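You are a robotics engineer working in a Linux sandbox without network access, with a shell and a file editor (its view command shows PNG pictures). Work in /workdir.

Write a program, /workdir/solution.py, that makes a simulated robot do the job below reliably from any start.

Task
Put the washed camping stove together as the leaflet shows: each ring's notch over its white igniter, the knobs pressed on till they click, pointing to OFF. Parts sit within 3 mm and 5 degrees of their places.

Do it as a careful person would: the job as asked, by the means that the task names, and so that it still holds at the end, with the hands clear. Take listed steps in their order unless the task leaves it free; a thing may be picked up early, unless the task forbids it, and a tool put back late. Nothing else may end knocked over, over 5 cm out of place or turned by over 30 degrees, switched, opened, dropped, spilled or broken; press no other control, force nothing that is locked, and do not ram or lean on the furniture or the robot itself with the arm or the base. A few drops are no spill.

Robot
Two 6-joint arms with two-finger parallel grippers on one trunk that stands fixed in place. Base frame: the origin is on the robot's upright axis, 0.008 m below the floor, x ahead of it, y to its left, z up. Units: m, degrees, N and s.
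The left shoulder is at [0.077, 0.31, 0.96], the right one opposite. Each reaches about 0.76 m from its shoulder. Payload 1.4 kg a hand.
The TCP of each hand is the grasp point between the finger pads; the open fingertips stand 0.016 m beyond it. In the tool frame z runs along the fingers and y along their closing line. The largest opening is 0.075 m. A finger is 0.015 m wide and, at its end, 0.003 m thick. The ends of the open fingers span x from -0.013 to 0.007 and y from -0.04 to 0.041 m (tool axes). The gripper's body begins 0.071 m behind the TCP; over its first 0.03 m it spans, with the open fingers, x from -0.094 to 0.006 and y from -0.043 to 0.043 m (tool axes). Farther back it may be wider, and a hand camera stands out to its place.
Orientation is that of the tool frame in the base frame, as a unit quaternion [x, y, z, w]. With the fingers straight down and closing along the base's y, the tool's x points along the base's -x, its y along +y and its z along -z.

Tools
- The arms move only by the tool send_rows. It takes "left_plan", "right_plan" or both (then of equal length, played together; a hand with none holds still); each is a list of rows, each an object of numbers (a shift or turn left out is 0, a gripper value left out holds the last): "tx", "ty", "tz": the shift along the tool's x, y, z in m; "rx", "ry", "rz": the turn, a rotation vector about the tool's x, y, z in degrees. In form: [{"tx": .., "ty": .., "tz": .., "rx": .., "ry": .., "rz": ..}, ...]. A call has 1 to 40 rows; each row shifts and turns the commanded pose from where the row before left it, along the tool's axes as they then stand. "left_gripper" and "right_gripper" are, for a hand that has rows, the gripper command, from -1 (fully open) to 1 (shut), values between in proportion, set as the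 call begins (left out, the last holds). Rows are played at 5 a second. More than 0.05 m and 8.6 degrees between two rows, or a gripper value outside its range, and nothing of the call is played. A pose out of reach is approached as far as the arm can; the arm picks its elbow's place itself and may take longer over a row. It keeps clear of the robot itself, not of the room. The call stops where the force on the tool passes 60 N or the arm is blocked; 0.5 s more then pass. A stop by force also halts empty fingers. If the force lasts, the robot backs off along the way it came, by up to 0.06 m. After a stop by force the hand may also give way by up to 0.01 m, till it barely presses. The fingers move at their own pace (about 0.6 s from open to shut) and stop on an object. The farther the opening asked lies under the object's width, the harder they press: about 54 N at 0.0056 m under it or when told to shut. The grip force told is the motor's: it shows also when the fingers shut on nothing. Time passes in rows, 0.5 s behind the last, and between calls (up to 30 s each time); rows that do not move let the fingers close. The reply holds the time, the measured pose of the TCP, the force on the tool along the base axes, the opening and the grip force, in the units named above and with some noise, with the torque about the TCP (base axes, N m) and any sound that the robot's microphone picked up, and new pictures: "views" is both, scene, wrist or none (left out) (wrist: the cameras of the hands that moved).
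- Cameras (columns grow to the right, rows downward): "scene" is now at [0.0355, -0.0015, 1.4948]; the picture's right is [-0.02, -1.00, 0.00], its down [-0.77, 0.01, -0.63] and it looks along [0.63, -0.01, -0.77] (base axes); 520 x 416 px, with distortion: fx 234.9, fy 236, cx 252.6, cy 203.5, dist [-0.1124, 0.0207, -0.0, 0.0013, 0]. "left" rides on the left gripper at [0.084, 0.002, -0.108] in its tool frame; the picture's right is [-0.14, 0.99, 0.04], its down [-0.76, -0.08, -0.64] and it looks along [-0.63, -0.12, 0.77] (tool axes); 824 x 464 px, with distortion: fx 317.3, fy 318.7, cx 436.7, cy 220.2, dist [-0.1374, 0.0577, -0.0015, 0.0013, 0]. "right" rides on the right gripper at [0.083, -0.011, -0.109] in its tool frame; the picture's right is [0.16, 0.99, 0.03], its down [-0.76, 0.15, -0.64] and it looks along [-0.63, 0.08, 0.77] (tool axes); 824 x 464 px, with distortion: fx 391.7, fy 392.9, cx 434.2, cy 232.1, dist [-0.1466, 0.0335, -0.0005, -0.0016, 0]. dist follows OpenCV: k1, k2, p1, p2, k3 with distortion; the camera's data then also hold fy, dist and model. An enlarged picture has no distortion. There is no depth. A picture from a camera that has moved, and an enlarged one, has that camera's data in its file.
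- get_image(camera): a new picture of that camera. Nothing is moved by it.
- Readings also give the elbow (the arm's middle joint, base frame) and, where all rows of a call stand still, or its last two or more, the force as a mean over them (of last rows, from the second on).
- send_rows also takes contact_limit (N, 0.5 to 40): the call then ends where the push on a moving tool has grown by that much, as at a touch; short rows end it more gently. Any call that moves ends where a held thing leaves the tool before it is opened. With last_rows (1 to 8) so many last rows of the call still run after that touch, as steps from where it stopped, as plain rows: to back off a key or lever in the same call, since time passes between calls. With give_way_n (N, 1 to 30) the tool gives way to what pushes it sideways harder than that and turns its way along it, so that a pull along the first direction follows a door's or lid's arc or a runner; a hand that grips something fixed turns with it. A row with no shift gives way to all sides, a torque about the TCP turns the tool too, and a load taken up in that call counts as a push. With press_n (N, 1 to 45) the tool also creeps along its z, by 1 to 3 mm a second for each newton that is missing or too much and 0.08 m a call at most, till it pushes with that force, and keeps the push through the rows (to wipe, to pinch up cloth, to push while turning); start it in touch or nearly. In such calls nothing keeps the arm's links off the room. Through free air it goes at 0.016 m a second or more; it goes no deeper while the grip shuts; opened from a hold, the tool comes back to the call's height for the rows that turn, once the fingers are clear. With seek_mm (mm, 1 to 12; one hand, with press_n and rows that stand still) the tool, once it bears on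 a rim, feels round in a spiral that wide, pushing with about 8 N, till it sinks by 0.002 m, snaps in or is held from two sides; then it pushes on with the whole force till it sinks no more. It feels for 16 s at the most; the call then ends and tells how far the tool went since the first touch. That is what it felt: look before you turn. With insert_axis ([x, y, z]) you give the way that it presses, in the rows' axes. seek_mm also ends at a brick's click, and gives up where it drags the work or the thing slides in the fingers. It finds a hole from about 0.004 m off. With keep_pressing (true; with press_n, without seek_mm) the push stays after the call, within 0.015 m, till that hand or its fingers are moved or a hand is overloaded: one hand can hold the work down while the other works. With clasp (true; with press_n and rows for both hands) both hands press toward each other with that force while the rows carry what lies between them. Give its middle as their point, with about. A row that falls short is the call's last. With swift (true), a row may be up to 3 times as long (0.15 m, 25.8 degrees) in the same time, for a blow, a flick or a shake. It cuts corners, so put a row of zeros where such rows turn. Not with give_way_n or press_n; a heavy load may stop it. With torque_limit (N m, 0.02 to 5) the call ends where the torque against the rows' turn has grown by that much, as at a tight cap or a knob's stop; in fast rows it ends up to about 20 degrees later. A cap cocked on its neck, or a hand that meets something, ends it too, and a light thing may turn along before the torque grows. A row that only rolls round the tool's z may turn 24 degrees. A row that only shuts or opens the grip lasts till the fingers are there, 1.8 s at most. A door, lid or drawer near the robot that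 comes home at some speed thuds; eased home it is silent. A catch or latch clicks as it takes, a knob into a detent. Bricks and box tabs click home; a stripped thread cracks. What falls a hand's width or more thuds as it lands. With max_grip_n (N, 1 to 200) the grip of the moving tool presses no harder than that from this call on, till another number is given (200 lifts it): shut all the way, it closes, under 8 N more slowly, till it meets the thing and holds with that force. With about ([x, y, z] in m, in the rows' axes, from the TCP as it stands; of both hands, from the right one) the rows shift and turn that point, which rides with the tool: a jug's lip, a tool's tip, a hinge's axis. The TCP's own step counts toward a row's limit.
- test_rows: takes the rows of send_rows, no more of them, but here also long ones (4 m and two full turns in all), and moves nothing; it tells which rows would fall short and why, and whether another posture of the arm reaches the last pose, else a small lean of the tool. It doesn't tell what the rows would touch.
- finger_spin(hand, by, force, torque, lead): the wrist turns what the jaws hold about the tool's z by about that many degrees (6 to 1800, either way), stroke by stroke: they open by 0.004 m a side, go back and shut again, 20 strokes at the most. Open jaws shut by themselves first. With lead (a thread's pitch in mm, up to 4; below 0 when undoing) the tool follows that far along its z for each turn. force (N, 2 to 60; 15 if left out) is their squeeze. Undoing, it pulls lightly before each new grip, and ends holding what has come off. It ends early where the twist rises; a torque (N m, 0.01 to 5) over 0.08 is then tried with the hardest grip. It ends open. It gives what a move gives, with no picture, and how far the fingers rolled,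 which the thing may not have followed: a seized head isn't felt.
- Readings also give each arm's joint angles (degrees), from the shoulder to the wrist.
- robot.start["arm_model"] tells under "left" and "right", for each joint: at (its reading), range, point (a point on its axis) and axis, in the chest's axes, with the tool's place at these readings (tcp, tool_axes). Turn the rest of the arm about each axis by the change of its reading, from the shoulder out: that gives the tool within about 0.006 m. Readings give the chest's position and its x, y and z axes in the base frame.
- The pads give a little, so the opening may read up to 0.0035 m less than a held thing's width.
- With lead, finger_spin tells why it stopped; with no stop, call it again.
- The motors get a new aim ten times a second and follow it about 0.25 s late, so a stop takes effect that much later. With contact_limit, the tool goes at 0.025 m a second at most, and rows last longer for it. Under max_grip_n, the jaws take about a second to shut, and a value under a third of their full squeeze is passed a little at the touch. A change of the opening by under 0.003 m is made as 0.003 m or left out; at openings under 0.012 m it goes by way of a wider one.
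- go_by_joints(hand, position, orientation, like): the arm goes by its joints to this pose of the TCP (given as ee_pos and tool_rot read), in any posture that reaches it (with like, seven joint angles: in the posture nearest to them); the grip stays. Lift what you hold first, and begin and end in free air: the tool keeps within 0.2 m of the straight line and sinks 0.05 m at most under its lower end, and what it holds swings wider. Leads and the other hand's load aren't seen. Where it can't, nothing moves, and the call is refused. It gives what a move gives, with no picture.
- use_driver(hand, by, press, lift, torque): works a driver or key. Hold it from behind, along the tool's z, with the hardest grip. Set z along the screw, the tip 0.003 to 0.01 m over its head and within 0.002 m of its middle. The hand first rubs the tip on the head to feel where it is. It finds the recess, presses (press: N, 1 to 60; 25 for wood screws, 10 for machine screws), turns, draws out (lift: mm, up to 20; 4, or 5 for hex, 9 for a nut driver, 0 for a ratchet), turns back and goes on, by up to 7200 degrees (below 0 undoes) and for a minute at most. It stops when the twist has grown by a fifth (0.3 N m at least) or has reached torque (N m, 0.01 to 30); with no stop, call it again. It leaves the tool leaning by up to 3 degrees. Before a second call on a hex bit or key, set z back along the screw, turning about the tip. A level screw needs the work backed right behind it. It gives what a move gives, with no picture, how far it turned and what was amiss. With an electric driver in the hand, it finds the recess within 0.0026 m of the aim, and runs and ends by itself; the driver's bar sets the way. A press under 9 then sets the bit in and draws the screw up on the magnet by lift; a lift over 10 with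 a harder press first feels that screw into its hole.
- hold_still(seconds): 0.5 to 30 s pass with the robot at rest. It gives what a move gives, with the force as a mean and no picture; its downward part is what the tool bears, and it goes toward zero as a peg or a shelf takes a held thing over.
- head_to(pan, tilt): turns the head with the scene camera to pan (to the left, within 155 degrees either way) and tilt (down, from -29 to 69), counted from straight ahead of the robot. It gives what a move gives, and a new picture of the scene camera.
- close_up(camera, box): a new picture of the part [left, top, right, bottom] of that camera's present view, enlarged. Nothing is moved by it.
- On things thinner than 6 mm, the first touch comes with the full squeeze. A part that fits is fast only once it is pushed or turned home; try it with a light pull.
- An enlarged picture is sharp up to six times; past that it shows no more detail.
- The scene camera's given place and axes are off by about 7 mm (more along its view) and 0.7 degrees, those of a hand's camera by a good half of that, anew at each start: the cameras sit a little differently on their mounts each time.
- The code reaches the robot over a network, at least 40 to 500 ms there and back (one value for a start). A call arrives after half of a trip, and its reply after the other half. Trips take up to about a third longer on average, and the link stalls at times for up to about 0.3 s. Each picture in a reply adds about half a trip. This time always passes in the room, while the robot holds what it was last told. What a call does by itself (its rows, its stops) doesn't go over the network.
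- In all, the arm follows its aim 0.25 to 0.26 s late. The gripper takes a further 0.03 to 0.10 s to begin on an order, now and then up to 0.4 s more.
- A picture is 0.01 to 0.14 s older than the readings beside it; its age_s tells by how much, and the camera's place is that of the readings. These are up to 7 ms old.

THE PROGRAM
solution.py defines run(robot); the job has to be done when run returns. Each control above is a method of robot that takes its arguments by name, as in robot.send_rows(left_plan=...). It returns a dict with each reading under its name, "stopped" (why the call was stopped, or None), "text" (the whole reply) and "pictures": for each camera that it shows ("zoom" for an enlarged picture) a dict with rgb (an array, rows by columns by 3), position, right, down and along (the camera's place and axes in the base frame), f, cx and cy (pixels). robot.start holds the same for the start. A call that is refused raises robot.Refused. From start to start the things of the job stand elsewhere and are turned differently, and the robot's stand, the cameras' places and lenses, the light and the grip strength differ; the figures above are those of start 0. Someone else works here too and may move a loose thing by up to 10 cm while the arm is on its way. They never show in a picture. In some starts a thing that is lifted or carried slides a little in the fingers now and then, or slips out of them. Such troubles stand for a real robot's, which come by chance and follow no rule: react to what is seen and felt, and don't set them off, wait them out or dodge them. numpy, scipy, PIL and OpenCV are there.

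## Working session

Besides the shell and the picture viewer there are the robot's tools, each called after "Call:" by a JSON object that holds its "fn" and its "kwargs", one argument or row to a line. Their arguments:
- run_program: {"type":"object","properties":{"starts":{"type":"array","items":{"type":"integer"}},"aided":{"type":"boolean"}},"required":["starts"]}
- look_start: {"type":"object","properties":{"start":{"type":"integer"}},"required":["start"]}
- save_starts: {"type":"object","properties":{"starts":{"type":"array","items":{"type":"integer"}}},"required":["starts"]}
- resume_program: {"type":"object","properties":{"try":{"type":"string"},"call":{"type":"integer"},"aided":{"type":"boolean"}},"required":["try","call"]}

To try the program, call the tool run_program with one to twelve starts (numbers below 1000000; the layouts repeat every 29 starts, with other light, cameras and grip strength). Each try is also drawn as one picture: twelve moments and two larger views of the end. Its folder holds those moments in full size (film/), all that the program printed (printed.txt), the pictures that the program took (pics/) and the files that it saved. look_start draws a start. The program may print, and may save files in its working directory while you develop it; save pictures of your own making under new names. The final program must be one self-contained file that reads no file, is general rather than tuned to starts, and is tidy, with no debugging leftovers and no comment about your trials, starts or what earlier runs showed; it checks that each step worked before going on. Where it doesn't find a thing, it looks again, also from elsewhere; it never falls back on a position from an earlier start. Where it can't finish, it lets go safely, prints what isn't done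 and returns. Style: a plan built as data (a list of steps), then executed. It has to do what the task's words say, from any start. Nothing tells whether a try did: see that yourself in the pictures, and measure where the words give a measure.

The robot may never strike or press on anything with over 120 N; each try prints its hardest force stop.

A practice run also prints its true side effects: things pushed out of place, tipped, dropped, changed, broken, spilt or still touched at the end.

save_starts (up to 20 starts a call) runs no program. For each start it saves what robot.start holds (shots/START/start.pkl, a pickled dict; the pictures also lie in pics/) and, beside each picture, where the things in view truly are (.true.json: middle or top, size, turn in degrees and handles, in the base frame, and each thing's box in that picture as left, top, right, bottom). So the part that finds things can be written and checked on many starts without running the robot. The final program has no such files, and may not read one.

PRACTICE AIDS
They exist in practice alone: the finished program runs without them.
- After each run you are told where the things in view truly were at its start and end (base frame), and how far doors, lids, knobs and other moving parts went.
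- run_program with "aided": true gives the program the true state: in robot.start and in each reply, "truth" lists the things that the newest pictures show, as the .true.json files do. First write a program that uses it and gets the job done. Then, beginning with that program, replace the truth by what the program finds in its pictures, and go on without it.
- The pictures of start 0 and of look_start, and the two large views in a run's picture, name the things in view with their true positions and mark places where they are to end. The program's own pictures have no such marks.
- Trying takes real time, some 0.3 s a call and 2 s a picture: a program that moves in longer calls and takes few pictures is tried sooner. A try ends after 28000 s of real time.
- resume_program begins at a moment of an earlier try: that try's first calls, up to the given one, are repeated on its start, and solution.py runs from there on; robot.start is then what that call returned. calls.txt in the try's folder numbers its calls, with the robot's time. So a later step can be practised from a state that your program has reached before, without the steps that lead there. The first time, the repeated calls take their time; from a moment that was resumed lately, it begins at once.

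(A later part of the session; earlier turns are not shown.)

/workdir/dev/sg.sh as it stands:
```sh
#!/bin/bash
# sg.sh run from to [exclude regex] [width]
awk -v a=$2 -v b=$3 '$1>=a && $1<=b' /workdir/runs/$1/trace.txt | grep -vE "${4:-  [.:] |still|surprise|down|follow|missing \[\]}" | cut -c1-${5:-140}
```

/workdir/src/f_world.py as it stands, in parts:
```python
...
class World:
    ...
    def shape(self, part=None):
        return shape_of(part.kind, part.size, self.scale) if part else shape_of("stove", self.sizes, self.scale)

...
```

```bash
cd /workdir && dev/sg.sh 058_start122 535 556 "still|surprise|follow" 170; echo; dev/sg.sh 058_start122 640 730 "  [.:] |still|surprise|follow" 170;  grep -E "stove R" runs/058_start122/trace.txt | awk '$1<550' | tail -12; ls runs/058_start122/o55*
```

```text
535   : support [0.53 0.48 0.72] None truth-est [-2.7 -2.4  0.1] yaw 0.3 tilt 0/0.1
535   : support [ 0.75 -0.3   0.72] None truth-est [-0.5  0.7 -0.3] yaw 0.6 tilt 0/0.2
535   : support [0.79 0.38 0.72] None truth-est [-2.5 -1.  -0. ] yaw -0.2 tilt 0/0.2
535   : small cap [0.65 0.05 0.8 ] 1 truth-est [-1.2 -0.9 -1.8] yaw 0.0 tilt 0/0.0
535   : medium cap [0.68 0.21 0.8 ] 0 truth-est [ 0.8  0.  -1.8] yaw 0.0 tilt 0/0.0
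535   : large cap [ 0.62 -0.11  0.8 ] 2 truth-est [-0.1  1.1 -1.8] yaw 0.0 tilt 0/0.0
535   : knob [ 0.34 -0.41  0.72] None truth-est [ 0.8 -0.9  0.2] yaw 0.5 tilt 0/0.1
535   : knob [0.46 0.19 0.72] None truth-est [-1.1 -1.5  0.2] yaw 0.6 tilt 0/0.1
535   : knob [0.44 0.33 0.72] None truth-est [-2.  -1.8  0.2] yaw -0.4 tilt 0/0.1
535   : medium ring [0.68 0.21 0.78] 0 truth-est [ 0.8  0.  -1.1] yaw 0.0 tilt 0/0.0
535   : large ring [ 0.62 -0.11  0.78] 2 truth-est [ 0.9  0.1 -1.1] yaw 0.0 tilt 0/0.0
535   : small ring [0.65 0.05 0.78] 1 truth-est [-0.2 -0.9 -1.1] yaw 0.0 tilt 0/0.0
535 missing []
535 margin 0.003
535 leg support 0 left lean 34 w 7.8 open 20 head -0 from [0.53 0.48] to [0.68 0.21] last True
536   . L 20 lag (3.3 0.5 -0.8 0.2 -0.0 0.1) F [-1. -1. -0.] w 0.02 {'left_gripper': 0.47160694785299917}  
537 stove L [sh 0.66 q 0.51 n 15] (-8.6 2.1 -6.8 -0.7 -1.5 -2.0)
537 spot support [sh 0.14 q 0.10 n 22] moved (-11.5 -3.2 0.2 0.1 0.4 -2.9) truth-est [47.7 43.8 -0.1] yaw 3.1 tilt 0/0.3
537 spot support [sh 0.15 q 0.08 n 26] moved (-7.2 -0.4 9.3 -0.0 -0.1 -1.0) truth-est [43.5 40.9 -9.2] yaw 1.3 tilt 0/0.2
537 spot support [sh 0.23 q 0.15 n 44] moved (-11.6 -4.0 21.5 -0.6 -0.7 -3.6) truth-est [ 48.3  44.3 -21.4] yaw 3.8 tilt 0/1.0
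537 spot support [sh 0.20 q 0.11 n 37] moved (-28.5 -13.9 32.6 0.4 -0.3 1.3) truth-est [ 64.9  54.6 -32.6] yaw -1.0 tilt 0/0.6
537 SETBACK the support is not where it was
538   . L 1 lag (-0.1 -0.6 -0.0 -0.1 0.1 0.0) F [ 1.  1. -0.] w 0.02   
539   . L 1 lag (-0.1 -0.6 0.1 -0.1 0.1 0.0) F [ 0. -0.  1.] w 0.028 {'left_gripper': 0.2533333333333333}  
540   . L 6 lag (1.6 0.9 4.2 0.1 -0.4 0.1) F [ 0. -0.  1.] w 0.028   
541   . L 19 lag (0.3 0.5 3.4 0.2 -0.1 0.2) F [ 1.  0. -0.] w 0.028   
547 lead support [0.68 0.21 0.78] [sh 0.24 q 0.18 n 48]
548 lead support [0.65 0.05 0.78] [sh 0.17 q 0.13 n 34]
549 lead support [ 0.62 -0.11  0.78] [sh 0.22 q 0.15 n 44]
550 lead support [0.57 0.52 0.72] [sh 0.90 q 0.87 n 177]
550   : support [ 0.75 -0.3   0.72] None truth-est [-0.5  0.7 -0.3] yaw 0.6 tilt 0/0.2
550   : support [0.79 0.38 0.72] None truth-est [-2.5 -1.  -0. ] yaw -0.2 tilt 0/0.2
550   : small cap [0.65 0.05 0.8 ] 1 truth-est [-1.2 -0.9 -1.8] yaw 0.0 tilt 0/0.0
550   : medium cap [0.68 0.21 0.8 ] 0 truth-est [ 0.8  0.  -1.8] yaw 0.0 tilt 0/0.0
550   : large cap [ 0.62 -0.11  0.8 ] 2 truth-est [-0.1  1.1 -1.8] yaw 0.0 tilt 0/0.0
550   : knob [ 0.34 -0.41  0.72] None truth-est [ 0.8 -0.8  0.2] yaw 0.8 tilt 0/0.1
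550   : knob [0.46 0.19 0.72] None truth-est [-1.1 -1.5  0.2] yaw 0.5 tilt 0/0.1
550   : knob [0.44 0.33 0.72] None truth-est [-2.  -1.8  0.2] yaw -0.4 tilt 0/0.1
550   : medium ring [0.68 0.21 0.78] 0 truth-est [ 0.8  0.  -1.1] yaw 0.0 tilt 0/0.0
550   : large ring [ 0.62 -0.11  0.78] 2 truth-est [ 0.9  0.1 -1.1] yaw 0.0 tilt 0/0.0
550   : small ring [0.65 0.05 0.78] 1 truth-est [-0.2 -0.9 -1.1] yaw 0.0 tilt 0/0.0
550   : support [0.57 0.52 0.72] None truth-est [-2.4 -1.  -0.1] yaw 0.2 tilt 0/0.1
550 missing []
550 margin 0.003
550 leg support 2 right lean 45 w 7.8 open 20 head -0 from [ 0.75 -0.3 ] to [ 0.62 -0.11] last True
551   . R 33 lag (1.9 -4.2 -1.0 -0.1 0.0 -0.1) F [-2. -0. -0.] w 0.0195 {'right_gripper': 0.47160694785299917}  
552 stove R [sh 0.71 q 0.54 n 58] (16.9 6.8 -7.4 3.3 6.9 2.6)
553 spot support [sh 0.18 q 0.12 n 31] moved (7.3 -10.1 -1.6 0.2 0.6 -0.0) truth-est [-8.1 10.8  1.4] yaw 0.6 tilt 0/0.4
553 spot support [sh 0.15 q 0.09 n 23] moved (-2.8 14.7 5.9 -0.1 -0.6 0.4) truth-est [  2.5 -14.1  -6.1] yaw 0.1 tilt 0/0.8
553 spot support [sh 0.26 q 0.18 n 40] moved (-17.1 18.3 17.8 -0.1 -0.2 -2.8) truth-est [ 16.6 -17.7 -18. ] yaw 3.4 tilt 0/0.5
553 spot support [sh 0.26 q 0.15 n 42] moved (-29.7 15.0 31.0 0.2 0.8 -0.1) truth-est [ 28.9 -14.3 -31.3] yaw 0.7 tilt 0/0.6
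553 SETBACK the support is not where it was
554   . R 1 lag (1.1 -4.1 2.5 -0.2 -0.1 -0.3) F [ 1.  1. -0.] w 0.0195   
555   . R 1 lag (1.6 -3.9 3.0 -0.1 -0.3 -0.4) F [-1.  0. -0.] w 0.0275 {'right_gripper': 0.2666666666666666}  
556   . R 6 lag (3.1 -4.8 8.2 -0.3 -0.5 -0.4) F [ 1. -0. -1.] w 0.0275   

640 turn medium ring -0.1699
646 missing []
646 margin 0.003
646 leg support 2 right lean 45 w 7.8 open 20 head -0 from [ 0.75 -0.3 ] to [ 0.62 -0.11] last True
648 stove R [sh 0.71 q 0.56 n 35] (-6.6 -11.8 6.5 0.1 1.3 -0.2)
649 spot support [sh 0.18 q 0.12 n 30] moved (6.0 -6.6 -1.0 0.1 0.5 -0.5) truth-est [-6.7  7.3  0.7] yaw 1.0 tilt 0/0.3
649 spot support [sh 0.21 q 0.13 n 33] moved (-1.9 14.1 5.2 -0.2 -0.5 -0.8) truth-est [  1.5 -13.5  -5.4] yaw 1.3 tilt 0/0.8
649 spot support [sh 0.25 q 0.17 n 37] moved (-16.7 18.1 17.2 -0.2 -0.7 -3.0) truth-est [ 16.4 -17.5 -17.5] yaw 3.6 tilt 0/0.9
649 spot support [sh 0.28 q 0.15 n 45] moved (-33.6 15.0 31.2 0.8 -0.1 0.1) truth-est [ 33.  -14.1 -31.4] yaw 0.4 tilt 0/0.7
649 SETBACK the support is not where it was
658 missing []
658 margin 0.003
658 leg support 2 right lean 45 w 7.8 open 20 head -0 from [ 0.75 -0.3 ] to [ 0.62 -0.11] last True
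660 stove R [sh 0.74 q 0.58 n 39] (-6.5 -7.0 7.0 -0.0 1.4 -0.3)
661 spot support [sh 0.19 q 0.11 n 32] moved (7.4 -10.9 -1.6 -0.0 0.3 -0.8) truth-est [-8.1 11.5  1.3] yaw 1.4 tilt 0/0.3
661 spot support [sh 0.21 q 0.14 n 33] moved (-5.6 12.1 8.3 -0.1 0.4 -0.4) truth-est [  4.9 -11.6  -8.6] yaw 1.0 tilt 0/0.4
661 spot support [sh 0.27 q 0.17 n 43] moved (-19.0 13.6 18.7 0.2 -0.1 -0.4) truth-est [ 18.5 -12.9 -19. ] yaw 1.0 tilt 0/0.2
661 spot support [sh 0.26 q 0.14 n 43] moved (-33.1 15.1 31.2 0.6 -0.1 0.1) truth-est [ 32.6 -14.2 -31.4] yaw 0.5 tilt 0/0.5
661 SETBACK the support is not where it was
670 missing []
670 margin 0.003
670 leg support 2 right lean 45 w 7.8 open 20 head -0 from [ 0.75 -0.3 ] to [ 0.62 -0.11] last True
672 stove R [sh 0.58 q 0.47 n 36] (-10.6 -3.3 6.9 0.2 -3.5 1.2)
673 spot support [sh 0.24 q 0.18 n 38] moved (7.2 10.1 -3.5 0.2 -0.5 -0.7) truth-est [-7.6 -9.4  3.2] yaw 1.2 tilt 0/0.7
673 spot support [sh 0.21 q 0.13 n 33] moved (-2.9 13.0 5.7 -0.3 -0.5 -0.8) truth-est [  2.5 -12.5  -6. ] yaw 1.4 tilt 0/0.8
674 spot support [sh 0.24 q 0.15 n 36] moved (-16.3 15.1 16.9 -0.1 -0.1 1.6) truth-est [ 15.8 -14.5 -17.1] yaw -1.0 tilt 0/0.4
674 spot support [sh 0.21 q 0.14 n 34] moved (-37.9 22.6 26.4 0.3 -1.4 -0.4) truth-est [ 37.9 -21.9 -26.6] yaw 0.9 tilt 0/1.6
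674 SETBACK the support is not where it was
683 missing []
683 margin 0.003
683 leg support 2 right lean 45 w 7.8 open 20 head -0 from [ 0.75 -0.3 ] to [ 0.62 -0.11] last True
685 stove R [sh 0.66 q 0.51 n 34] (-6.3 -10.2 6.7 0.0 1.1 -0.2)
686 spot support [sh 0.26 q 0.19 n 42] moved (7.1 10.8 -3.4 -0.2 -0.6 -1.0) truth-est [ -7.5 -10.3   3.1] yaw 1.5 tilt 0/0.9
686 spot support [sh 0.26 q 0.17 n 39] moved (-10.9 15.4 12.7 0.6 -0.3 0.2) truth-est [ 10.4 -14.5 -13. ] yaw 0.4 tilt 0/0.6
687 spot support [sh 0.29 q 0.18 n 43] moved (-19.5 13.7 18.9 0.3 -0.9 -0.3) truth-est [ 19.3 -12.9 -19.1] yaw 0.9 tilt 0/1.0
687 spot support [sh 0.20 q 0.14 n 33] moved (-41.1 5.3 30.0 0.4 -0.3 0.0) truth-est [ 40.7  -4.6 -30.2] yaw 0.6 tilt 0/0.6
687 SETBACK the support is not where it was
696 missing []
696 margin 0.003
696 leg support 2 right lean 45 w 7.8 open 20 head -0 from [ 0.75 -0.3 ] to [ 0.62 -0.11] last True
698 stove R [sh 0.76 q 0.62 n 34] (-5.2 -7.2 6.2 0.1 1.5 -0.2)
699 spot support [sh 0.21 q 0.14 n 33] moved (5.6 10.6 -2.0 -0.1 -0.2 -0.7) truth-est [ -6.1 -10.    1.8] yaw 1.3 tilt 0/0.5
699 spot support [sh 0.23 q 0.14 n 35] moved (-6.5 11.4 8.8 -0.1 0.3 -0.4) truth-est [  5.8 -10.8  -9. ] yaw 1.0 tilt 0/0.3
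700 spot support [sh 0.26 q 0.17 n 40] moved (-17.7 14.9 17.9 -0.2 0.0 1.3) truth-est [ 17.1 -14.3 -18.2] yaw -0.8 tilt 0/0.4
700 spot support [sh 0.20 q 0.14 n 33] moved (-39.3 22.4 27.7 0.3 -1.0 -0.4) truth-est [ 39.1 -21.7 -27.9] yaw 0.9 tilt 0/1.1
700 SETBACK the support is not where it was
709 missing []
709 margin 0.003
709 leg support 2 right lean 45 w 7.8 open 20 head -0 from [ 0.75 -0.3 ] to [ 0.62 -0.11] last True
711 stove R [sh 0.56 q 0.45 n 35] (-3.6 -5.0 3.5 1.3 -0.7 1.7)
712 spot support [sh 0.16 q 0.10 n 27] moved (7.4 -10.4 -1.2 0.2 0.5 -0.2) truth-est [-8.1 11.2  1. ] yaw 0.7 tilt 0/0.3
713 spot support [sh 0.20 q 0.14 n 32] moved (-9.4 8.8 14.2 0.9 -0.7 0.5) truth-est [  9.1  -7.8 -14.4] yaw 0.1 tilt 0/1.1
713 spot support [sh 0.27 q 0.18 n 40] moved (-15.1 17.9 16.9 -0.2 -0.7 -3.2) truth-est [ 14.8 -17.4 -17.1] yaw 3.8 tilt 0/1.0
713 spot support [sh 0.26 q 0.14 n 42] moved (-33.9 14.6 32.0 0.5 0.3 -0.1) truth-est [ 33.2 -13.7 -32.2] yaw 0.7 tilt 0/0.3
713 SETBACK the support is not where it was
722 missing []
722 margin 0.003
722 leg support 2 right lean 50 w 7.8 open 20 head -0 from [ 0.75 -0.3 ] to [ 0.62 -0.11] last True
724 stove R [sh 0.75 q 0.56 n 41] (-14.4 -9.0 14.2 -2.5 2.2 -3.6)
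725 spot support [sh 0.24 q 0.20 n 40] moved (3.8 9.8 3.7 0.1 -0.4 -0.3) truth-est [-4.2 -9.1 -3.9] yaw 0.9 tilt 0/0.6
726 spot support [sh 0.35 q 0.23 n 59] moved (-19.8 15.8 10.0 0.8 1.0 0.6) truth-est [ 18.7 -14.9 -10.2] yaw -0.0 tilt 0/1.0
727 spot support [sh 0.30 q 0.20 n 47] moved (-19.7 14.3 24.0 -0.1 -0.0 -0.5) truth-est [ 19.1 -13.7 -24.2] yaw 1.1 tilt 0/0.4
728 spot support [sh 0.28 q 0.20 n 42] moved (-31.3 17.0 29.6 0.8 -0.1 0.4) truth-est [ 30.7 -16.1 -29.9] yaw 0.2 tilt 0/0.7
728 SETBACK the support is not where it was
393 stove R [sh 0.00 q 0.00 n 0] (0.0 0.0 0.0 0.0 0.0 -0.0)
396 stove R [sh 0.00 q 0.00 n 0] (0.0 0.0 0.0 0.0 0.0 -0.0)
406 stove R [sh 0.00 q 0.00 n 0] (0.0 0.0 0.0 0.0 0.0 -0.0)
409 stove R [sh 0.00 q 0.00 n 0] (0.0 0.0 0.0 0.0 0.0 -0.0)
421 stove R [sh 0.00 q 0.00 n 0] (0.0 0.0 0.0 -0.0 0.0 -0.0)
481 stove R [sh 0.95 q 0.81 n 86] (0.3 -0.3 1.0 -0.1 -0.1 -0.2)
497 stove R [sh 0.92 q 0.77 n 184] (-0.5 0.2 -0.3 0.0 -0.1 -0.0)
503 stove R [sh 0.95 q 0.80 n 169] (0.2 -0.1 -0.1 -0.0 -0.0 -0.0)
508 stove R [sh 0.94 q 0.79 n 171] (-0.1 -0.1 0.1 -0.0 -0.1 0.0)
521 stove R [sh 0.94 q 0.78 n 167] (-0.2 0.1 -0.1 -0.0 -0.0 -0.1)
527 stove R [sh 0.93 q 0.80 n 237] (-0.3 1.5 0.1 0.1 0.0 0.2)
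529 stove R [sh 0.94 q 0.80 n 249] (0.2 -0.1 -0.1 0.0 0.0 0.1)
runs/058_start122/o552_stove.jpg
runs/058_start122/o553_spot.jpg
```

```bash
cd /workdir && cat dev/mont.py; python - <<'E'
import cv2,numpy as np
fs=['058_start122/o552_stove','058_start122/o648_stove','058_start122/o649_spot','058_start122/o698_stove','058_start121/o581_stove','058_start121/o686_stove']
ims=[]
for f in fs:
    im=cv2.imread(f'runs/{f}.jpg');s=min(824/im.shape[1],464/im.shape[0]);im=cv2.resize(im,None,fx=s,fy=s);c=np.zeros((464,824,3),np.uint8);c[:im.shape[0],:im.shape[1]]=im;ims.append(c)
cv2.imwrite('v/a.png',np.vstack([np.hstack(ims[i:i+2]) for i in (0,2,4)]))
E
grep -E "surprise" runs/058_start122/trace.txt | awk '$1>520' | head; cat src/e_kinematics.py
```

```text
import sys,numpy as np,PIL.Image as I
def mont(fs,out,n=3,scale=1):
    L=[np.array(I.open(f).convert('RGB')) if isinstance(f,str) else f for f in fs]
    h=max(a.shape[0] for a in L);w=max(a.shape[1] for a in L)
    L=[np.pad(a,((0,h-a.shape[0]),(0,w-a.shape[1]),(0,0))) for a in L]
    while len(L)%n: L.append(L[0]*0)
    im=I.fromarray(np.vstack([np.hstack(L[i:i+n]) for i in range(0,len(L),n)]))
    if scale!=1: im=im.resize((int(im.width*scale),int(im.height*scale)),I.LANCZOS)
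    im.save(out)
if __name__=='__main__':
    mont(sys.argv[4:],sys.argv[1],int(sys.argv[2]),float(sys.argv[3]))
# ---------------------------------------------------------------- kinematics

SIDES = {"left": 1, "right": -1}
SHOULDER, SHOULDER_OUT = np.array([0.06, 0.3, 0.96]), 0.02
PARKED = np.array([0.145, 0.535, 1.02])    # where the left hand waits
TRUNK = np.array([0.15, 0.4, 0.88])    # a top corner of the block that bears the shoulders
UPPER_ARM, FOREARM, FOREARM_BEND, WRIST_LINK = 0.264, np.hypot(0.245, 0.06), np.arctan2(0.06, 0.245), 0.074
WRIST = np.array([-0.044, 0.0, -0.1663])
JOINT_LIMITS = np.array([[-110, -80, 34, -86, -82, -113], [110, 110, 160, 86, 82, 113]]) * DEG
STIFFNESS = np.array([80, 80, 80, 10, 10, 10])    # of the joints, in N m a radian
BACKLASH = 0.11 * DEG    # of the shoulder's gear, either way
MOST_GIVE = 0.218        # a tool that stays much farther from its command counts as blocked
FARTHEST = 0.78          # that the fingertips get from a shoulder's axis
FINGERTIPS = np.array([0, 0, 0.015])
FLEX = 0.05              # of the links, as a share of the joints' give


def tool_pose(origin, yaw, lean):
    """Fingers pointing down, swung by lean toward the heading yaw, with a level closing line."""
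    return upright(origin, yaw) @ frame(rotation((0, np.pi - lean, 0)))


class Posture:
    """An arm's joint angles, axes and pivots for any array of tool poses."""

    def __init__(self, side, poses):
        self.poses = poses
        shoulder = SHOULDER * [1, side, 1]
        wrist = poses[..., :3, 3] + poses[..., :3, :3] @ WRIST
        out = unit((wrist - shoulder) * [1, 1, 0])
        across, fingers = np.cross(UP, out), poses[..., :3, 2]
        link = unit(fingers - dot(fingers, across)[..., None] * across)
        root, end = shoulder + SHOULDER_OUT * out, wrist - WRIST_LINK * link
        span = end - root
        bend = np.arccos(np.clip((dot(span, span) - UPPER_ARM ** 2 - FOREARM ** 2) / (2 * UPPER_ARM * FOREARM), -1, 1))
        lift = (np.arctan2(dot(span, out), span[..., 2])
                - np.arctan2(FOREARM * np.sin(bend), UPPER_ARM + FOREARM * np.cos(bend)))
        elbow = root + UPPER_ARM * (np.sin(lift)[..., None] * out + np.cos(lift)[..., None] * UP)
        self.angles = np.stack([
            np.arctan2(out[..., 1], out[..., 0]), lift, bend + FOREARM_BEND,
            wrapped(np.arctan2(dot(link, out), link[..., 2]) - lift - bend - FOREARM_BEND),
            np.arcsin(dot(fingers, across)),
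            np.arctan2(dot(poses[..., :3, 0], across), dot(poses[..., :3, 1], across))], -1)
        self.axes = np.stack([UP + 0 * out, across, across, across, np.cross(link, across), fingers], -2)
        self.pivots = np.stack([shoulder + 0 * out, root, elbow, end, wrist, wrist], -2)
        self.leeway = np.minimum(self.angles - JOINT_LIMITS[0], JOINT_LIMITS[1] - self.angles).min(-1)

    def straining(self, force, point=FINGERTIPS):
        """The commands under which the soft joints, in these postures, exert a force at a point of the tool."""
        levers = apply(self.poses, [point]) - self.pivots
        strains = dot(np.cross(levers, force), self.axes) / STIFFNESS
        moves = frame(rotation(self.axes * strains[..., None]), self.pivots) @ frame(origin=-self.pivots)
        return functools.reduce(np.matmul, np.moveaxis(moves, -3, 0)) @ self.poses

    def give(self, force):
        return norm((self.straining(force) - self.poses)[..., :3, 3], axis=-1)

    def error_terms(self):
        """How each unknown of a Calibration shifts and turns the tool: one row of six for each."""
        tcp, axes = self.poses[..., None, :3, 3], self.poses[..., :3, :3].swapaxes(-1, -2)
        eye = np.broadcast_to(np.eye(3), axes.shape)
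        joints = np.concatenate([np.cross(self.axes, tcp - self.pivots), self.axes], -1)
        weight = self.pivots[..., 5:, :] + 0.06 * axes[..., 2:, :]
        sag = -joints * np.cross(self.axes, weight - self.pivots)[..., 2:]
        base = np.block([[eye, 0 * eye], [np.cross(eye, tcp - self.pivots[..., :1, :]), eye]])
        tool = np.block([[axes, 0 * eye], [0 * eye, axes]])
        return np.concatenate([joints, base[..., :3, :], joints, sag, base, tool], -2)


class Calibration:
    """A Kalman filter for how far an arm's tool truly lies from its reading.

    Its unknowns are passing errors (joints, position) that fade as the arm moves on, and lasting
    ones: joint offsets, sag under gravity, and the mountings of the arm and of the tool.
    """

    SPREAD = np.r_[[0.001] * 6, [0.0006] * 3, [0.007] * 3, [0.04] * 3, [0.02] * 3, [0.12] * 3,
                   [0.012] * 3, [0.018] * 3, [0.0006] * 3, [0.003] * 3]
    PASSING = np.arange(len(SPREAD)) < 9

    def __init__(self, side):
        self.side = side
        self.errors = np.zeros(len(self.SPREAD))
        self.doubt = np.diag(self.SPREAD ** 2)
        self.measured_at, self.learnt = np.eye(4), (self.errors, self.doubt)

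    def correction(self, readings):
        return self.errors @ Posture(self.side, readings).error_terms()

    def true_pose(self, reading):
        return nudged(reading, self.correction(reading))

    def reading_for(self, poses):
        readings = poses
        for _ in range(3):
            readings = nudged(poses, -self.correction(readings))
        return readings

    def fade(self, reading):
        errors, doubt = self.learnt
        keep = np.where(self.PASSING, np.exp(-distance(self.measured_at, reading) / 0.15), 1)
        self.errors = errors * keep
        self.doubt = doubt * np.outer(keep, keep) + np.diag((1 - keep ** 2) * self.SPREAD ** 2)

    def learn(self, reading, seen, noise):
        """Take in one measured tool pose, an unlikely one as a passing error; returns how unlikely it was."""
        terms = Posture(self.side, reading).error_terms()
        miss = offset(reading, seen) - self.correction(reading)
        surprise = miss @ inv(terms.T @ self.doubt @ terms + noise) @ miss
        self.doubt = self.doubt + np.diag(self.PASSING * self.SPREAD ** 2) * max(surprise - 20, 0) / 10
        scatter = terms.T @ self.doubt @ terms + noise
        gain = self.doubt @ terms @ inv(scatter)
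        self.errors = self.errors + gain @ miss
        self.doubt = self.doubt - gain @ scatter @ gain.T
        self.measured_at, self.learnt = reading, (self.errors, self.doubt)
        return surprise
```

View /workdir/v/a.png

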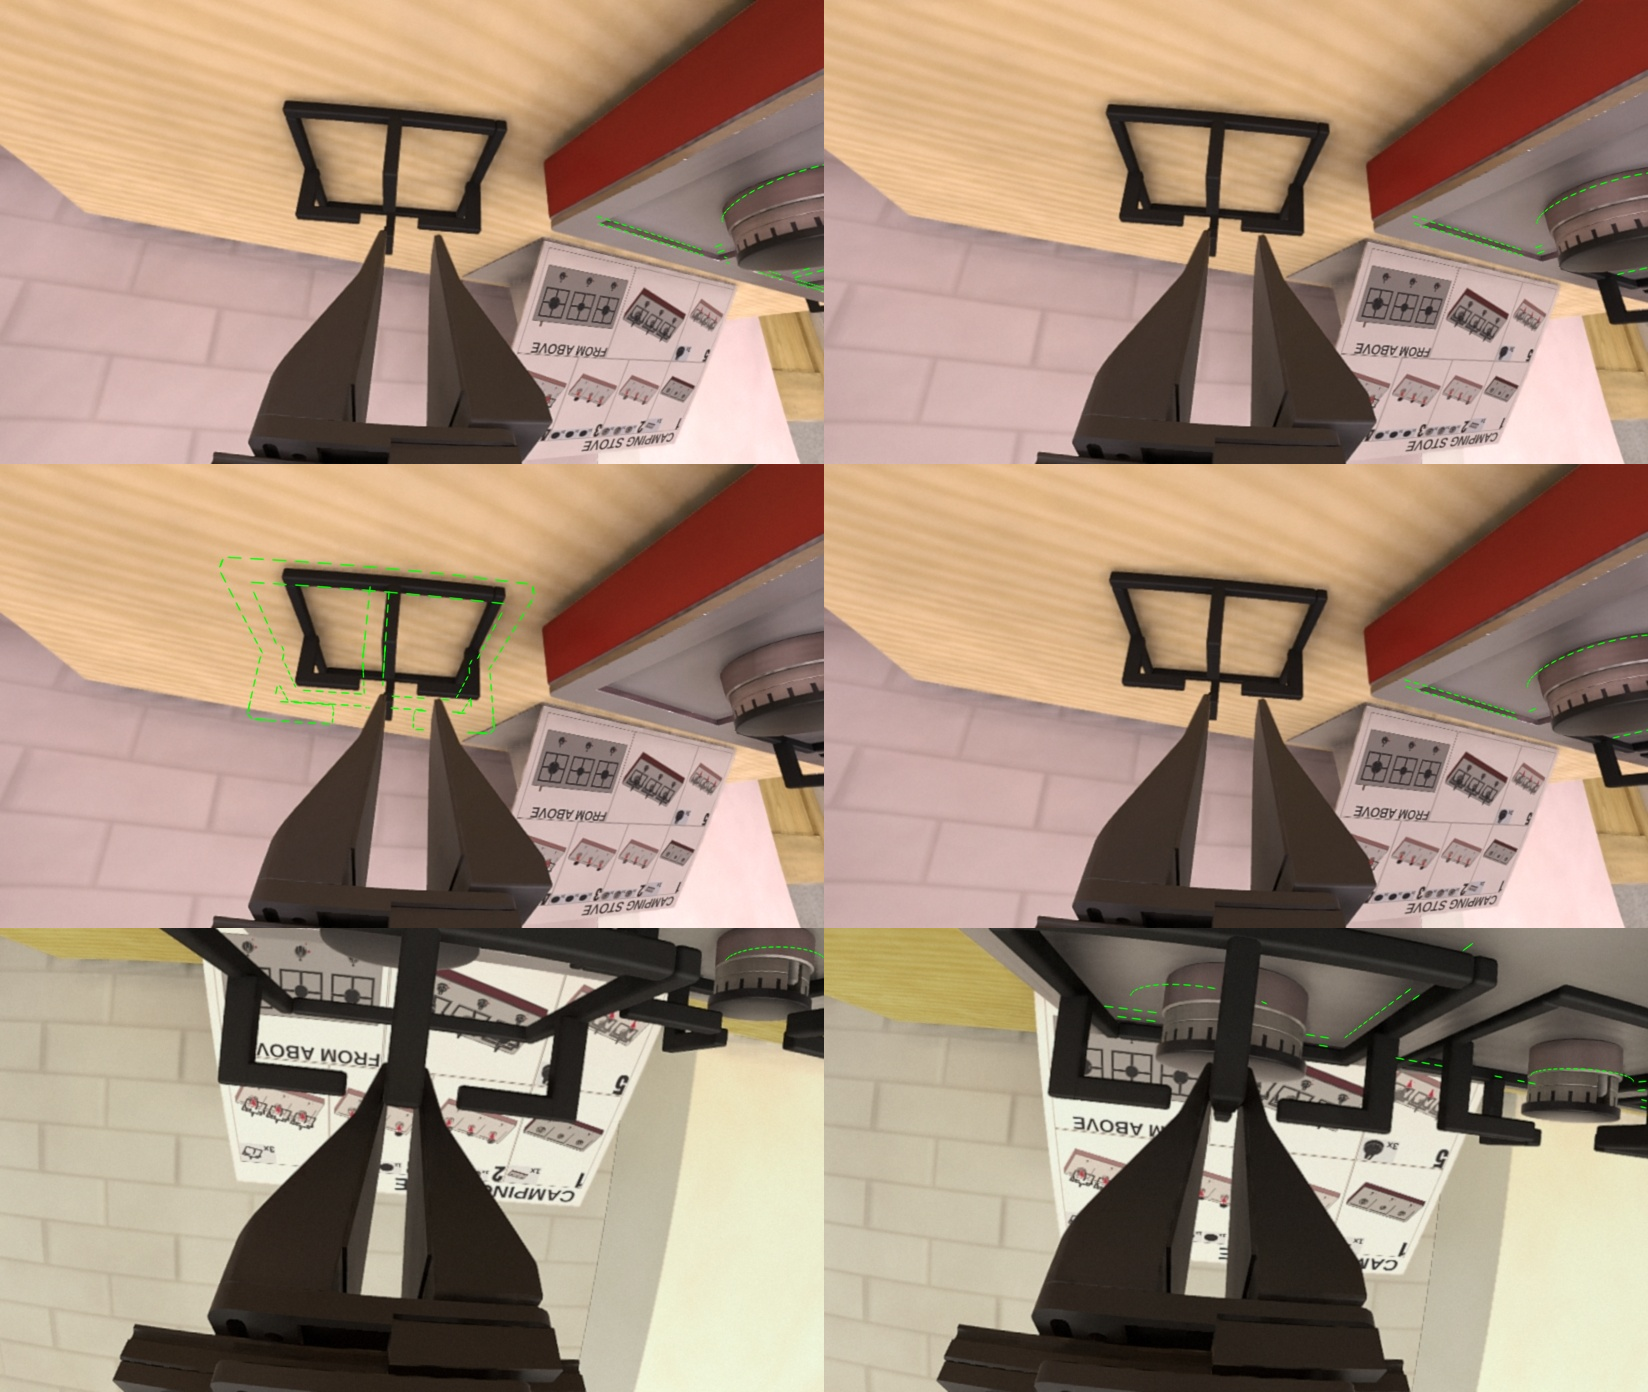

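```bash
cd /workdir && cat src/c_models.py src/d_vision.py
```

```text
# ---------------------------------------------------------------- the stove, its parts and the fingers

# Nominal millimetres. The stove's frame lies in the middle of its top plate, x to the right, y to the back.
STOVE_HALF, STOVE_HEIGHT = (240, 120), 58.2
BAYS, BURNER_Y, SPINDLE_Y = (-155, 0, 155), 33.6, -86.4
WELL_HALF, WELL_DEPTH, SPINDLE_WIDTH = 65.5, 4.9, 6
BURNER_TOP, IGNITER_TOP, SPINDLE_TOP, COLLAR_TOP = 7.6, 18, 12.7, 2.7
DOTS = ((-24.9, -86.35, 3.84), (-17.0, -107.85, 2.26))
RING_RADIUS = {"small": 19, "medium": 23, "large": 27}
RING_SLOTS = {"small": 16, "medium": 19, "large": 22}
RING_SPIGOT, RING_TOP, NOTCH, CAP_SPIGOT, POST = 11, 25, 7, 5, 59
PADS = (0, 0, 10 * MM)    # where the fingers bear on what they hold, in the tool frame
# Cuts through a finger, in the tool frame: z, back x, front x, inner y, outer y.
FINGER_SECTIONS = ((-53, -80, 6.6, 2.4, 24.7), (-35, -49.9, 6.6, 2.4, 17.25), (-11, -28.8, 6.6, 0.55, 7.3),
                   (15, -6.3, 6.8, 0, 2.5), (16.2, -3.95, 5.0, 0, 2.45))


def stove_shape(sizes):
    shape = Shape(tint=(0.0, 0.8, 0.2))
    wall = np.array([[-60, WELL_HALF, -WELL_DEPTH], [60, WELL_HALF, -WELL_DEPTH],
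                     [60, WELL_HALF, -0.4], [-60, WELL_HALF, -0.4]])
    for x, size in zip(BAYS, sizes):
        radius, middle = RING_RADIUS[size] + 0.9, (x, BURNER_Y)
        for dx, y, dot_radius in DOTS:
            shape.add_mark(level(circle(dot_radius, 20, (x + dx, y)), 0))
        shape.add_mark(level([[x, -66.42], [x + 4.36, -58.26], [x - 4.36, -58.26]], 0), pieces=5)
        for side in range(4):
            shape.add_mark(apply(upright([*middle, 0], side * np.pi / 2), wall), pieces=16, sides=[0, 2])
        shape.add_loft([level(circle(radius, 48, middle), z) for z in (-WELL_DEPTH, 8.0)],
                       (LIGHT, SHADED, LIGHT), solid=False)
        shape.add_block(np.vstack([level(circle(radius, 12, middle), z) for z in (-WELL_DEPTH, 7.0)]))
        add_bore(shape, radius / 2 + 0.15, 8.1, middle)
    shape.add_block(np.vstack([level(rectangle(-240, 240, -119, 120), z) for z in (-STOVE_HEIGHT, -WELL_DEPTH - 0.5)]))
    return shape


def add_bore(shape, radius, z, middle=(0, 0)):
    """The mouth of a round hole, whose far wall shows darker than the face around it."""
    rim, inward = level(circle(radius, 32, middle), z), -level(circle(1, 32), 0)
    shape.add_edges(rim, np.roll(rim, -1, 0), (inward, inward), (SHADED, LIGHT))


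def slot_angles(size):
    """Where a ring's flame slots lie, counted from its notch."""
    first = np.arcsin(NOTCH / 2 / RING_RADIUS[size]) + 12.2 * DEG
    return np.linspace(first, 2 * np.pi - first, RING_SLOTS[size])


def ring_shape(size):
    """A burner ring standing on its spigot, with the notch toward -y."""
    shape, radius = Shape(), RING_RADIUS[size]
    side = np.array([[radius + 0.1, y, z] for y, z in rectangle(-0.8, 0.8, 20.3, RING_TOP)])
    top = level(rectangle(radius - 1.9, radius + 0.1, -0.8, 0.8), RING_TOP)
    for angle in slot_angles(size):
        turn = upright((0, 0, 0), angle - np.pi / 2)
        shape.add_mark(apply(turn, top), sides=[0, 2, 3])
        shape.add_mark(apply(turn, side), sides=[1, 3], pieces=2)
        shape.add_mark(apply(turn, side), sides=[0])
    shape.add_mark(level(circle(radius / 2 - 4.0, 24), 18.2))
    add_bore(shape, radius - 8.15, RING_TOP - 0.45)
    profile = [(radius / 2, 0.3), (radius / 2, RING_SPIGOT), (radius, RING_SPIGOT), (radius, RING_TOP - 0.2),
               (radius - 8.15, RING_TOP - 0.2), (radius - 8.15, 18.2)]
    shape.add_loft([level(circle(size), z) for size, z in profile], LIGHT, pieces=(1, 3), solid=False)
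    inner, outer = circle(radius - 7.8, 12), circle(radius - 0.5, 12)
    for i in range(12):
        wall = np.array([inner[i - 1], inner[i], outer[i], outer[i - 1]])
        shape.add_block(np.r_[level(wall, RING_SPIGOT), level(wall, RING_TOP - 0.3)])
    shape.add_block(np.r_[level(circle(radius / 2, 12), 0), level(circle(radius / 2, 12), 17)])
    shape.add_block(np.r_[level(inner, RING_SPIGOT), level(inner, 17)])
    return shape


def cap_shape(size):
    shape, radius = Shape(), RING_RADIUS[size] + 2
    shape.add_turned([(radius, CAP_SPIGOT), (radius, 9.15), (radius - 1, 9.9), (radius * 0.6, 10.6), (1, 11)],
                     corners=64)
    shape.add_turned([(radius - 11.2, 0.4), (radius - 11.2, CAP_SPIGOT - 0.1)], corners=48)
    return shape


def knob_shape():
    """A knob with its white pointer toward +y."""
    def bar(radius, z):
        corner = circle(radius, 8, (3.2, 13.25))[:3]
        half = np.r_[corner, corner[::-1] * [-1, 1]]
        return level(np.r_[half, -half], z)

    shape = Shape()
    shape.add_turned([(3.3, 3), (3.3, 0.4), (18, 0.4), (18, 9.55), (16, 11.75)], corners=48)
    shape.add_loft([bar(2.77, 11), bar(2.77, 21.85), bar(1.96, 23.8), bar(0.3, 24.6)], pieces=(3, 3))
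    shape.add_mark(level(rectangle(-1.57, 1.57, 1.9, 14.1), 25), LIGHT, pieces=5)
    return shape


def support_shape():
    shape = Shape()
    bars = ((rectangle(57.75, 64.25, -64.25, 64.25), 0.3, 6.95, (14, 1)),
            (rectangle(54.1, 64.0, -3.75, 3.75), 2.0, 44.2, (1, 6)),
            (rectangle(21.6, 64.0, -3.75, 3.75), 36.3, 44.2, (6, 2)))
    for side, (outline, foot, top, pieces) in itertools.product(range(4), bars):
        turn = upright((0, 0, 0), side * np.pi / 2)
        shape.add_loft([apply(turn, level(outline, z)) for z in (foot, top)], pieces=pieces)
    shape.edges = shape.edges[norm(shape.edges[:, 3:6], axis=1) > 1.0 * MM]
    return shape


@functools.lru_cache(maxsize=None)
def finger_shape(width):
    """Both fingers and the body behind them, in the tool frame."""
    shape, half = Shape(), width / MM / 2
    for side in (1, -1):
        stack = [level(rectangle(back, front, *sorted([side * (half + inner), side * (half + outer)])), z)
                 for z, back, front, inner, outer in FINGER_SECTIONS]
        shape.add_loft(stack, pieces=(3, 10), solid=False)
        for lower, upper in zip(stack, stack[1:]):
            shape.add_block(np.r_[lower, upper])
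    shape.edges = shape.edges[(shape.edges[:, 2] > -52.9 * MM) & (shape.edges[:, 0] > -40 * MM)]
    shape.add_block(np.vstack([level(rectangle(-96, 7, -half - 27, half + 27), z) for z in (-200, -54)]))
    return shape
# ---------------------------------------------------------------- vision

class View:
    """One picture. told is the camera's pose as the robot reports it, pose the best known one."""

    def __init__(self, picture):
        self.rgb = picture["rgb"]
        self.size = np.array(self.rgb.shape[1::-1])
        self.focal = np.array([picture["f"], picture.get("fy", picture["f"])])
        self.middle = np.array([picture["cx"], picture["cy"]])
        self.dist = picture.get("dist", np.zeros(5))
        axes = Rotation.from_matrix(np.c_[picture["right"], picture["down"], picture["along"]])
        self.told = self.pose = frame(axes.as_matrix(), picture["position"])
        self.cache = {}

    @property
    def eye(self):
        return self.pose[:3, 3]

    def project(self, points):
        local = (points - self.eye) @ self.pose[:3, :3]
        depth = np.maximum(local[..., 2], 1e-4)
        x, y = local[..., 0] / depth, local[..., 1] / depth
        k1, k2, p1, p2, k3 = self.dist
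        r = np.minimum(x * x + y * y, 3.5)
        gain = 1 + r * (k1 + r * (k2 + r * k3)) + 2 * np.clip(p1 * y + p2 * x, -0.1, 0.1)
        return np.stack([x * gain + p2 * r, y * gain + p1 * r], -1) * self.focal + self.middle

    def holds(self, pixels, border=3):
        return ((pixels > border) & (pixels < self.size - 1 - border)).all(-1)

    def pixel_size(self, points):
        return np.maximum((points - self.eye) @ self.pose[:3, 2], 0.02) / self.focal[0]

    def relief(self, tints, blur):
        """The picture in some tints, less soft shadows, and the direction of its gradients, fading where they are weak."""
        if (tints, blur) not in self.cache:
            shades = self.rgb.astype(np.float32) @ np.array(tints, np.float32).T
            shades, soft = (np.atleast_3d(cv2.GaussianBlur(shades, (0, 0), size)) for size in (blur, 3 * blur))
            slopes = np.dstack(np.gradient(shades - 0.8 * soft, axis=(1, 0)))
            slopes /= np.hypot(norm(slopes, axis=2), (shades[..., 0] + 30) / (28 * blur))[..., None]
            self.cache[tints, blur] = shades - 0.8 * soft, slopes
        return self.cache[tints, blur]

    def evidence(self, shape, blur, pixels, normals):
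        """How well the picture's gradients agree with a shape's edges at rows of pixels."""
        slopes = sample(self.relief(shape.tints, blur)[1], pixels).reshape(*pixels.shape, -1)
        return shape.evidence(np.einsum("mnit,ni->mnt", slopes, normals))


def sample(image, pixels, method=cv2.INTER_LINEAR):
    return cv2.remap(image, np.clip(pixels, -9, 9999).astype(np.float32), None, method)


def in_sight(points, eye, screens, margin=1.2 * MM):
    free = np.ones(len(points), bool)
    for screen, place in screens:
        free &= ~screen.hides(apply(inv(place), points), apply(inv(place), eye), margin)
    return free


def visible_edges(shape, pose, eye, screens):
    """Middles and runs (darker side on the left) of the edges that no screen hides, in the shape's frame."""
    shown, sign = shape.seen_from(apply(inv(pose), eye))
    points, runs = shape.edges[shown, :3], shape.edges[shown, 3:6] * sign[:, None]
    free = in_sight(apply(pose, points), eye, screens)
    return points[free], runs[free]


def drawn(view, pose, points, runs):
    """Edges in a picture: their pixels, their normals toward the light side, and their lengths."""
    pixels = view.project(apply(pose, points))
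    along = (view.project(apply(pose, points + runs / 10)) - pixels) * 10
    return pixels, unit(along)[:, ::-1] * [-1, 1], norm(along, axis=1)


def grid(reach, step, axes):
    ticks = np.arange(-round(reach / step), round(reach / step) + 1) * step
    return np.array(list(itertools.product(ticks, repeat=len(axes)))) @ axes


def shifts(reach, step, axes=np.eye(3)[:2]):
    return frame(origin=grid(reach, step, axes))


def turns(reach, step, centre):
    return frame(rotation(grid(reach, step, np.eye(3))), centre) @ frame(origin=-centre)


def match(view, shape, poses, moves, grain, screens=(), keep=1):
    """Try each move on each pose of the shape; (score, pose) of every pose's best few, the best first."""
    results = []
    for pose in poses:
        points, runs = visible_edges(shape, pose, view.eye, screens)
        pixels, normals, lengths = drawn(view, pose, points, runs)
        used = np.flatnonzero(view.holds(pixels))
        used = used[::1 + len(used) // 300]
        if len(used) < 12:
            continue
        points = apply(pose, points[used])
        blur = max(0.75, round(2 * grain / np.median(view.pixel_size(points))) / 2)
        weights = np.minimum(lengths[used], 4 * blur)
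        moved = points @ moves[:, :3, :3].transpose(0, 2, 1) + moves[:, None, :3, 3]
        scores = view.evidence(shape, blur, view.project(moved), normals[used]) @ weights / weights.sum()
        results += [(scores[i], moves[i] @ pose) for i in np.argsort(-scores)[:keep]]
    return sorted(results, key=lambda result: -result[0])


def nearest_steps(view, shape, pixels, normals, lengths, reach):
    """Along each normal, the strongest nearby step from dark to light: its pixel and its steepness."""
    shades, ticks = view.relief(shape.tints, 0.75)[0], np.arange(-reach - 1, reach + 1.01, 0.5)
    across = pixels[:, None] + normals[:, None] * ticks[:, None]
    along = (normals[:, ::-1] * [1, -1] * np.minimum(lengths, 8)[:, None])[:, None]
    profile = sum(sample(shades, across + along * share, cv2.INTER_CUBIC) for share in (-0.25, 0, 0.25)) / 3
    slope = shape.evidence(np.atleast_3d(profile[:, 2:] - profile[:, :-2]))
    before, here, after, ticks = slope[:, :-2], slope[:, 1:-1], slope[:, 2:], ticks[2:-2]
    peaks = np.where((here >= before) & (here > after), here, 0)
    best = np.arange(len(pixels)), (peaks * np.exp(-(ticks / reach) ** 2)).argmax(1)
    bend = np.minimum(before[best] - 2 * here[best] + after[best], -1e-6)
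    shift = ticks[best[1]] + np.clip((before[best] - after[best]) / bend, -1, 1) / 4
    return pixels + normals * shift[:, None], peaks[best]


@dataclass
class Fit:
    pose: np.ndarray
    share: float = 0.0       # of the edges that should show, those found in place
    count: int = 0
    quality: float = 0.0     # the share, lessened where the picture's edges run another way
    doubt: np.ndarray = field(default_factory=lambda: np.eye(6))


def fit(views, shape, guess, spread, reaches, screens=(), about=None, start=None):
    """Lay a shape's edges on those of pictures taken from one place.

    spread is how far the guess may be off along and round the axes of the frame `about`
    (by default upright at the guess); reaches are the search widths of the rounds, in metres.
    """
    about = frame(origin=guess[:3, 3]) if about is None else about
    prior = np.diag(np.asarray(spread, float) ** -2)
    step = np.zeros(6) if start is None else offset(np.eye(4), inv(about) @ start @ inv(guess) @ about)
    result = Fit(guess)

    def moved(by):
        return about @ nudged(np.eye(4), by) @ inv(about) @ guess

    for reach in reaches:
        pose = moved(step)
        points, runs = visible_edges(shape, pose, views[0].eye, screens)
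        seen, facts = [], []
        for view in views:
            pixels, normals, lengths = drawn(view, pose, points, runs)
            used = view.holds(pixels, 5)
            if used.sum() < 4:
                continue
            pixel = view.pixel_size(apply(pose, points[used]))
            width = max(2, round(reach / np.median(pixel)))
            found, steepness = nearest_steps(view, shape, pixels[used], normals[used], lengths[used], width)
            seen.append((view, points[used], found, normals[used]))
            facts.append(np.c_[np.minimum(lengths[used] / 3, 1), steepness > 1.7,
                               np.hypot(0.25, 0.1 * MM / pixel), np.full(len(found), width)])
        if not seen:
            return Fit(guess)
        weight, sharp, noise, width = np.vstack(facts).T

        def misses(by):
            place = moved(by)
            return np.concatenate([dot(view.project(apply(place, where)) - found, normals)
                                   for view, where, found, normals in seen], -1)

        for narrowing in (2, 4, 6, 8):
            miss = misses(step)
            slope = (misses(step + np.eye(6) * 1e-6) - miss) * 1e6
            trust = weight * sharp / noise ** 2 / (1 + (miss / np.maximum(2 * noise, width / narrowing)) ** 2) ** 2
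            doubt = inv(slope * trust @ slope.T / 4 + prior)
            step = step - doubt @ (slope * trust @ miss / 4 + prior @ step)
        good = sharp * (abs(misses(step)) < 3 * noise)
        result = Fit(moved(step), good @ weight / weight.sum(), int(good @ weight), 0.0, doubt)
    agreement = np.concatenate([view.evidence(shape, 0.75, found[None], normals)[0] for view, _, found, normals in seen])
    result.quality = (good * np.maximum(agreement, 0)) @ weight / weight.sum()
    return result


class TopView:
    """Pictures laid out on a level plane, as seen from above."""

    CORNER, CELL, CELLS = np.array([0.14, -0.9]), 1.6 * MM, (510, 1150)

    def __init__(self, views, height):
        self.height = height
        self.points = self.place(np.dstack(np.indices(self.CELLS)))
        self.rgb = np.zeros((*self.CELLS, 3), np.float32)
        self.known = np.zeros(self.CELLS, bool)
        for view in views:
            pixels = view.project(self.points)
            inside = view.holds(pixels)
            self.rgb[inside] = sample(view.rgb, pixels)[inside]
            self.known |= inside

    def place(self, cells):
        flat = self.CORNER + cells * self.CELL
        return np.concatenate([flat, np.full_like(flat[..., :1], self.height)], -1)

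    def at(self, image, points):
        return sample(image, ((points[..., :2] - self.CORNER) / self.CELL)[None, :, ::-1])[0]

    def blurred(self, image, size):
        return cv2.GaussianBlur(image, (0, 0), size / self.CELL)

    def grain(self):
        """Twice the direction across the edges, as complex numbers that fade out where there is none."""
        rgb = self.blurred(self.rgb, 1.2 * MM)
        down, across = np.gradient(rgb, axis=(0, 1))
        squared = (down + 1j * across) ** 2
        return squared.sum(2) / (abs(squared).sum(2) + (1 + norm(rgb, axis=2) / 50) ** 2)

    def disc(self, size):
        return cv2.getStructuringElement(cv2.MORPH_ELLIPSE, (int(size / self.CELL) | 1,) * 2)

    def peaks(self, image, apart, least, most):
        """Places of the highest local maxima that lie some way apart."""
        cells = np.argwhere((image >= cv2.dilate(image, self.disc(apart))) & (image > least) & self.known)
        chosen = []
        for point in self.place(cells[np.argsort(-image[tuple(cells.T)])]):
            if len(chosen) < most and all(norm(point - other) > apart for other in chosen):
                chosen.append(point)
        return chosen


def stove_guesses(views, height):
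    """(pose, scale) at which the red dots on the stove's top would explain small red spots."""
    top = TopView(views, height)
    red = top.blurred((top.rgb[..., 0] - top.rgb[..., 1]) / (top.rgb.sum(2) + 60), 1.2 * MM)
    rim = top.disc(22 * MM)
    rim[1:-1, 1:-1] &= 1 - cv2.erode(rim, np.ones((3, 3)))[1:-1, 1:-1]
    spots = red - cv2.dilate(red, rim)
    nearby = np.clip(cv2.dilate(spots, top.disc(10 * MM)), 0, 0.08)
    dots = np.array([[bay + x, y, 0] for bay in BAYS for x, y, _ in DOTS]) * MM
    guesses = []
    for left, right in itertools.permutations(top.peaks(spots, 15 * MM, 0.03, 40), 2):
        scale = norm(right - left) / (BAYS[2] * MM)
        if 0.8 < scale < 1.25:
            for first in (0, 2):
                pose = upright(left, np.arctan2(*(right - left)[1::-1])) @ frame(origin=-dots[first] * scale)
                guesses.append((top.at(nearby, apply(pose, dots * scale)).sum(), pose, scale))
    return [guess[1:] for guess in sorted(guesses, key=lambda guess: -guess[0])[:4]]
```

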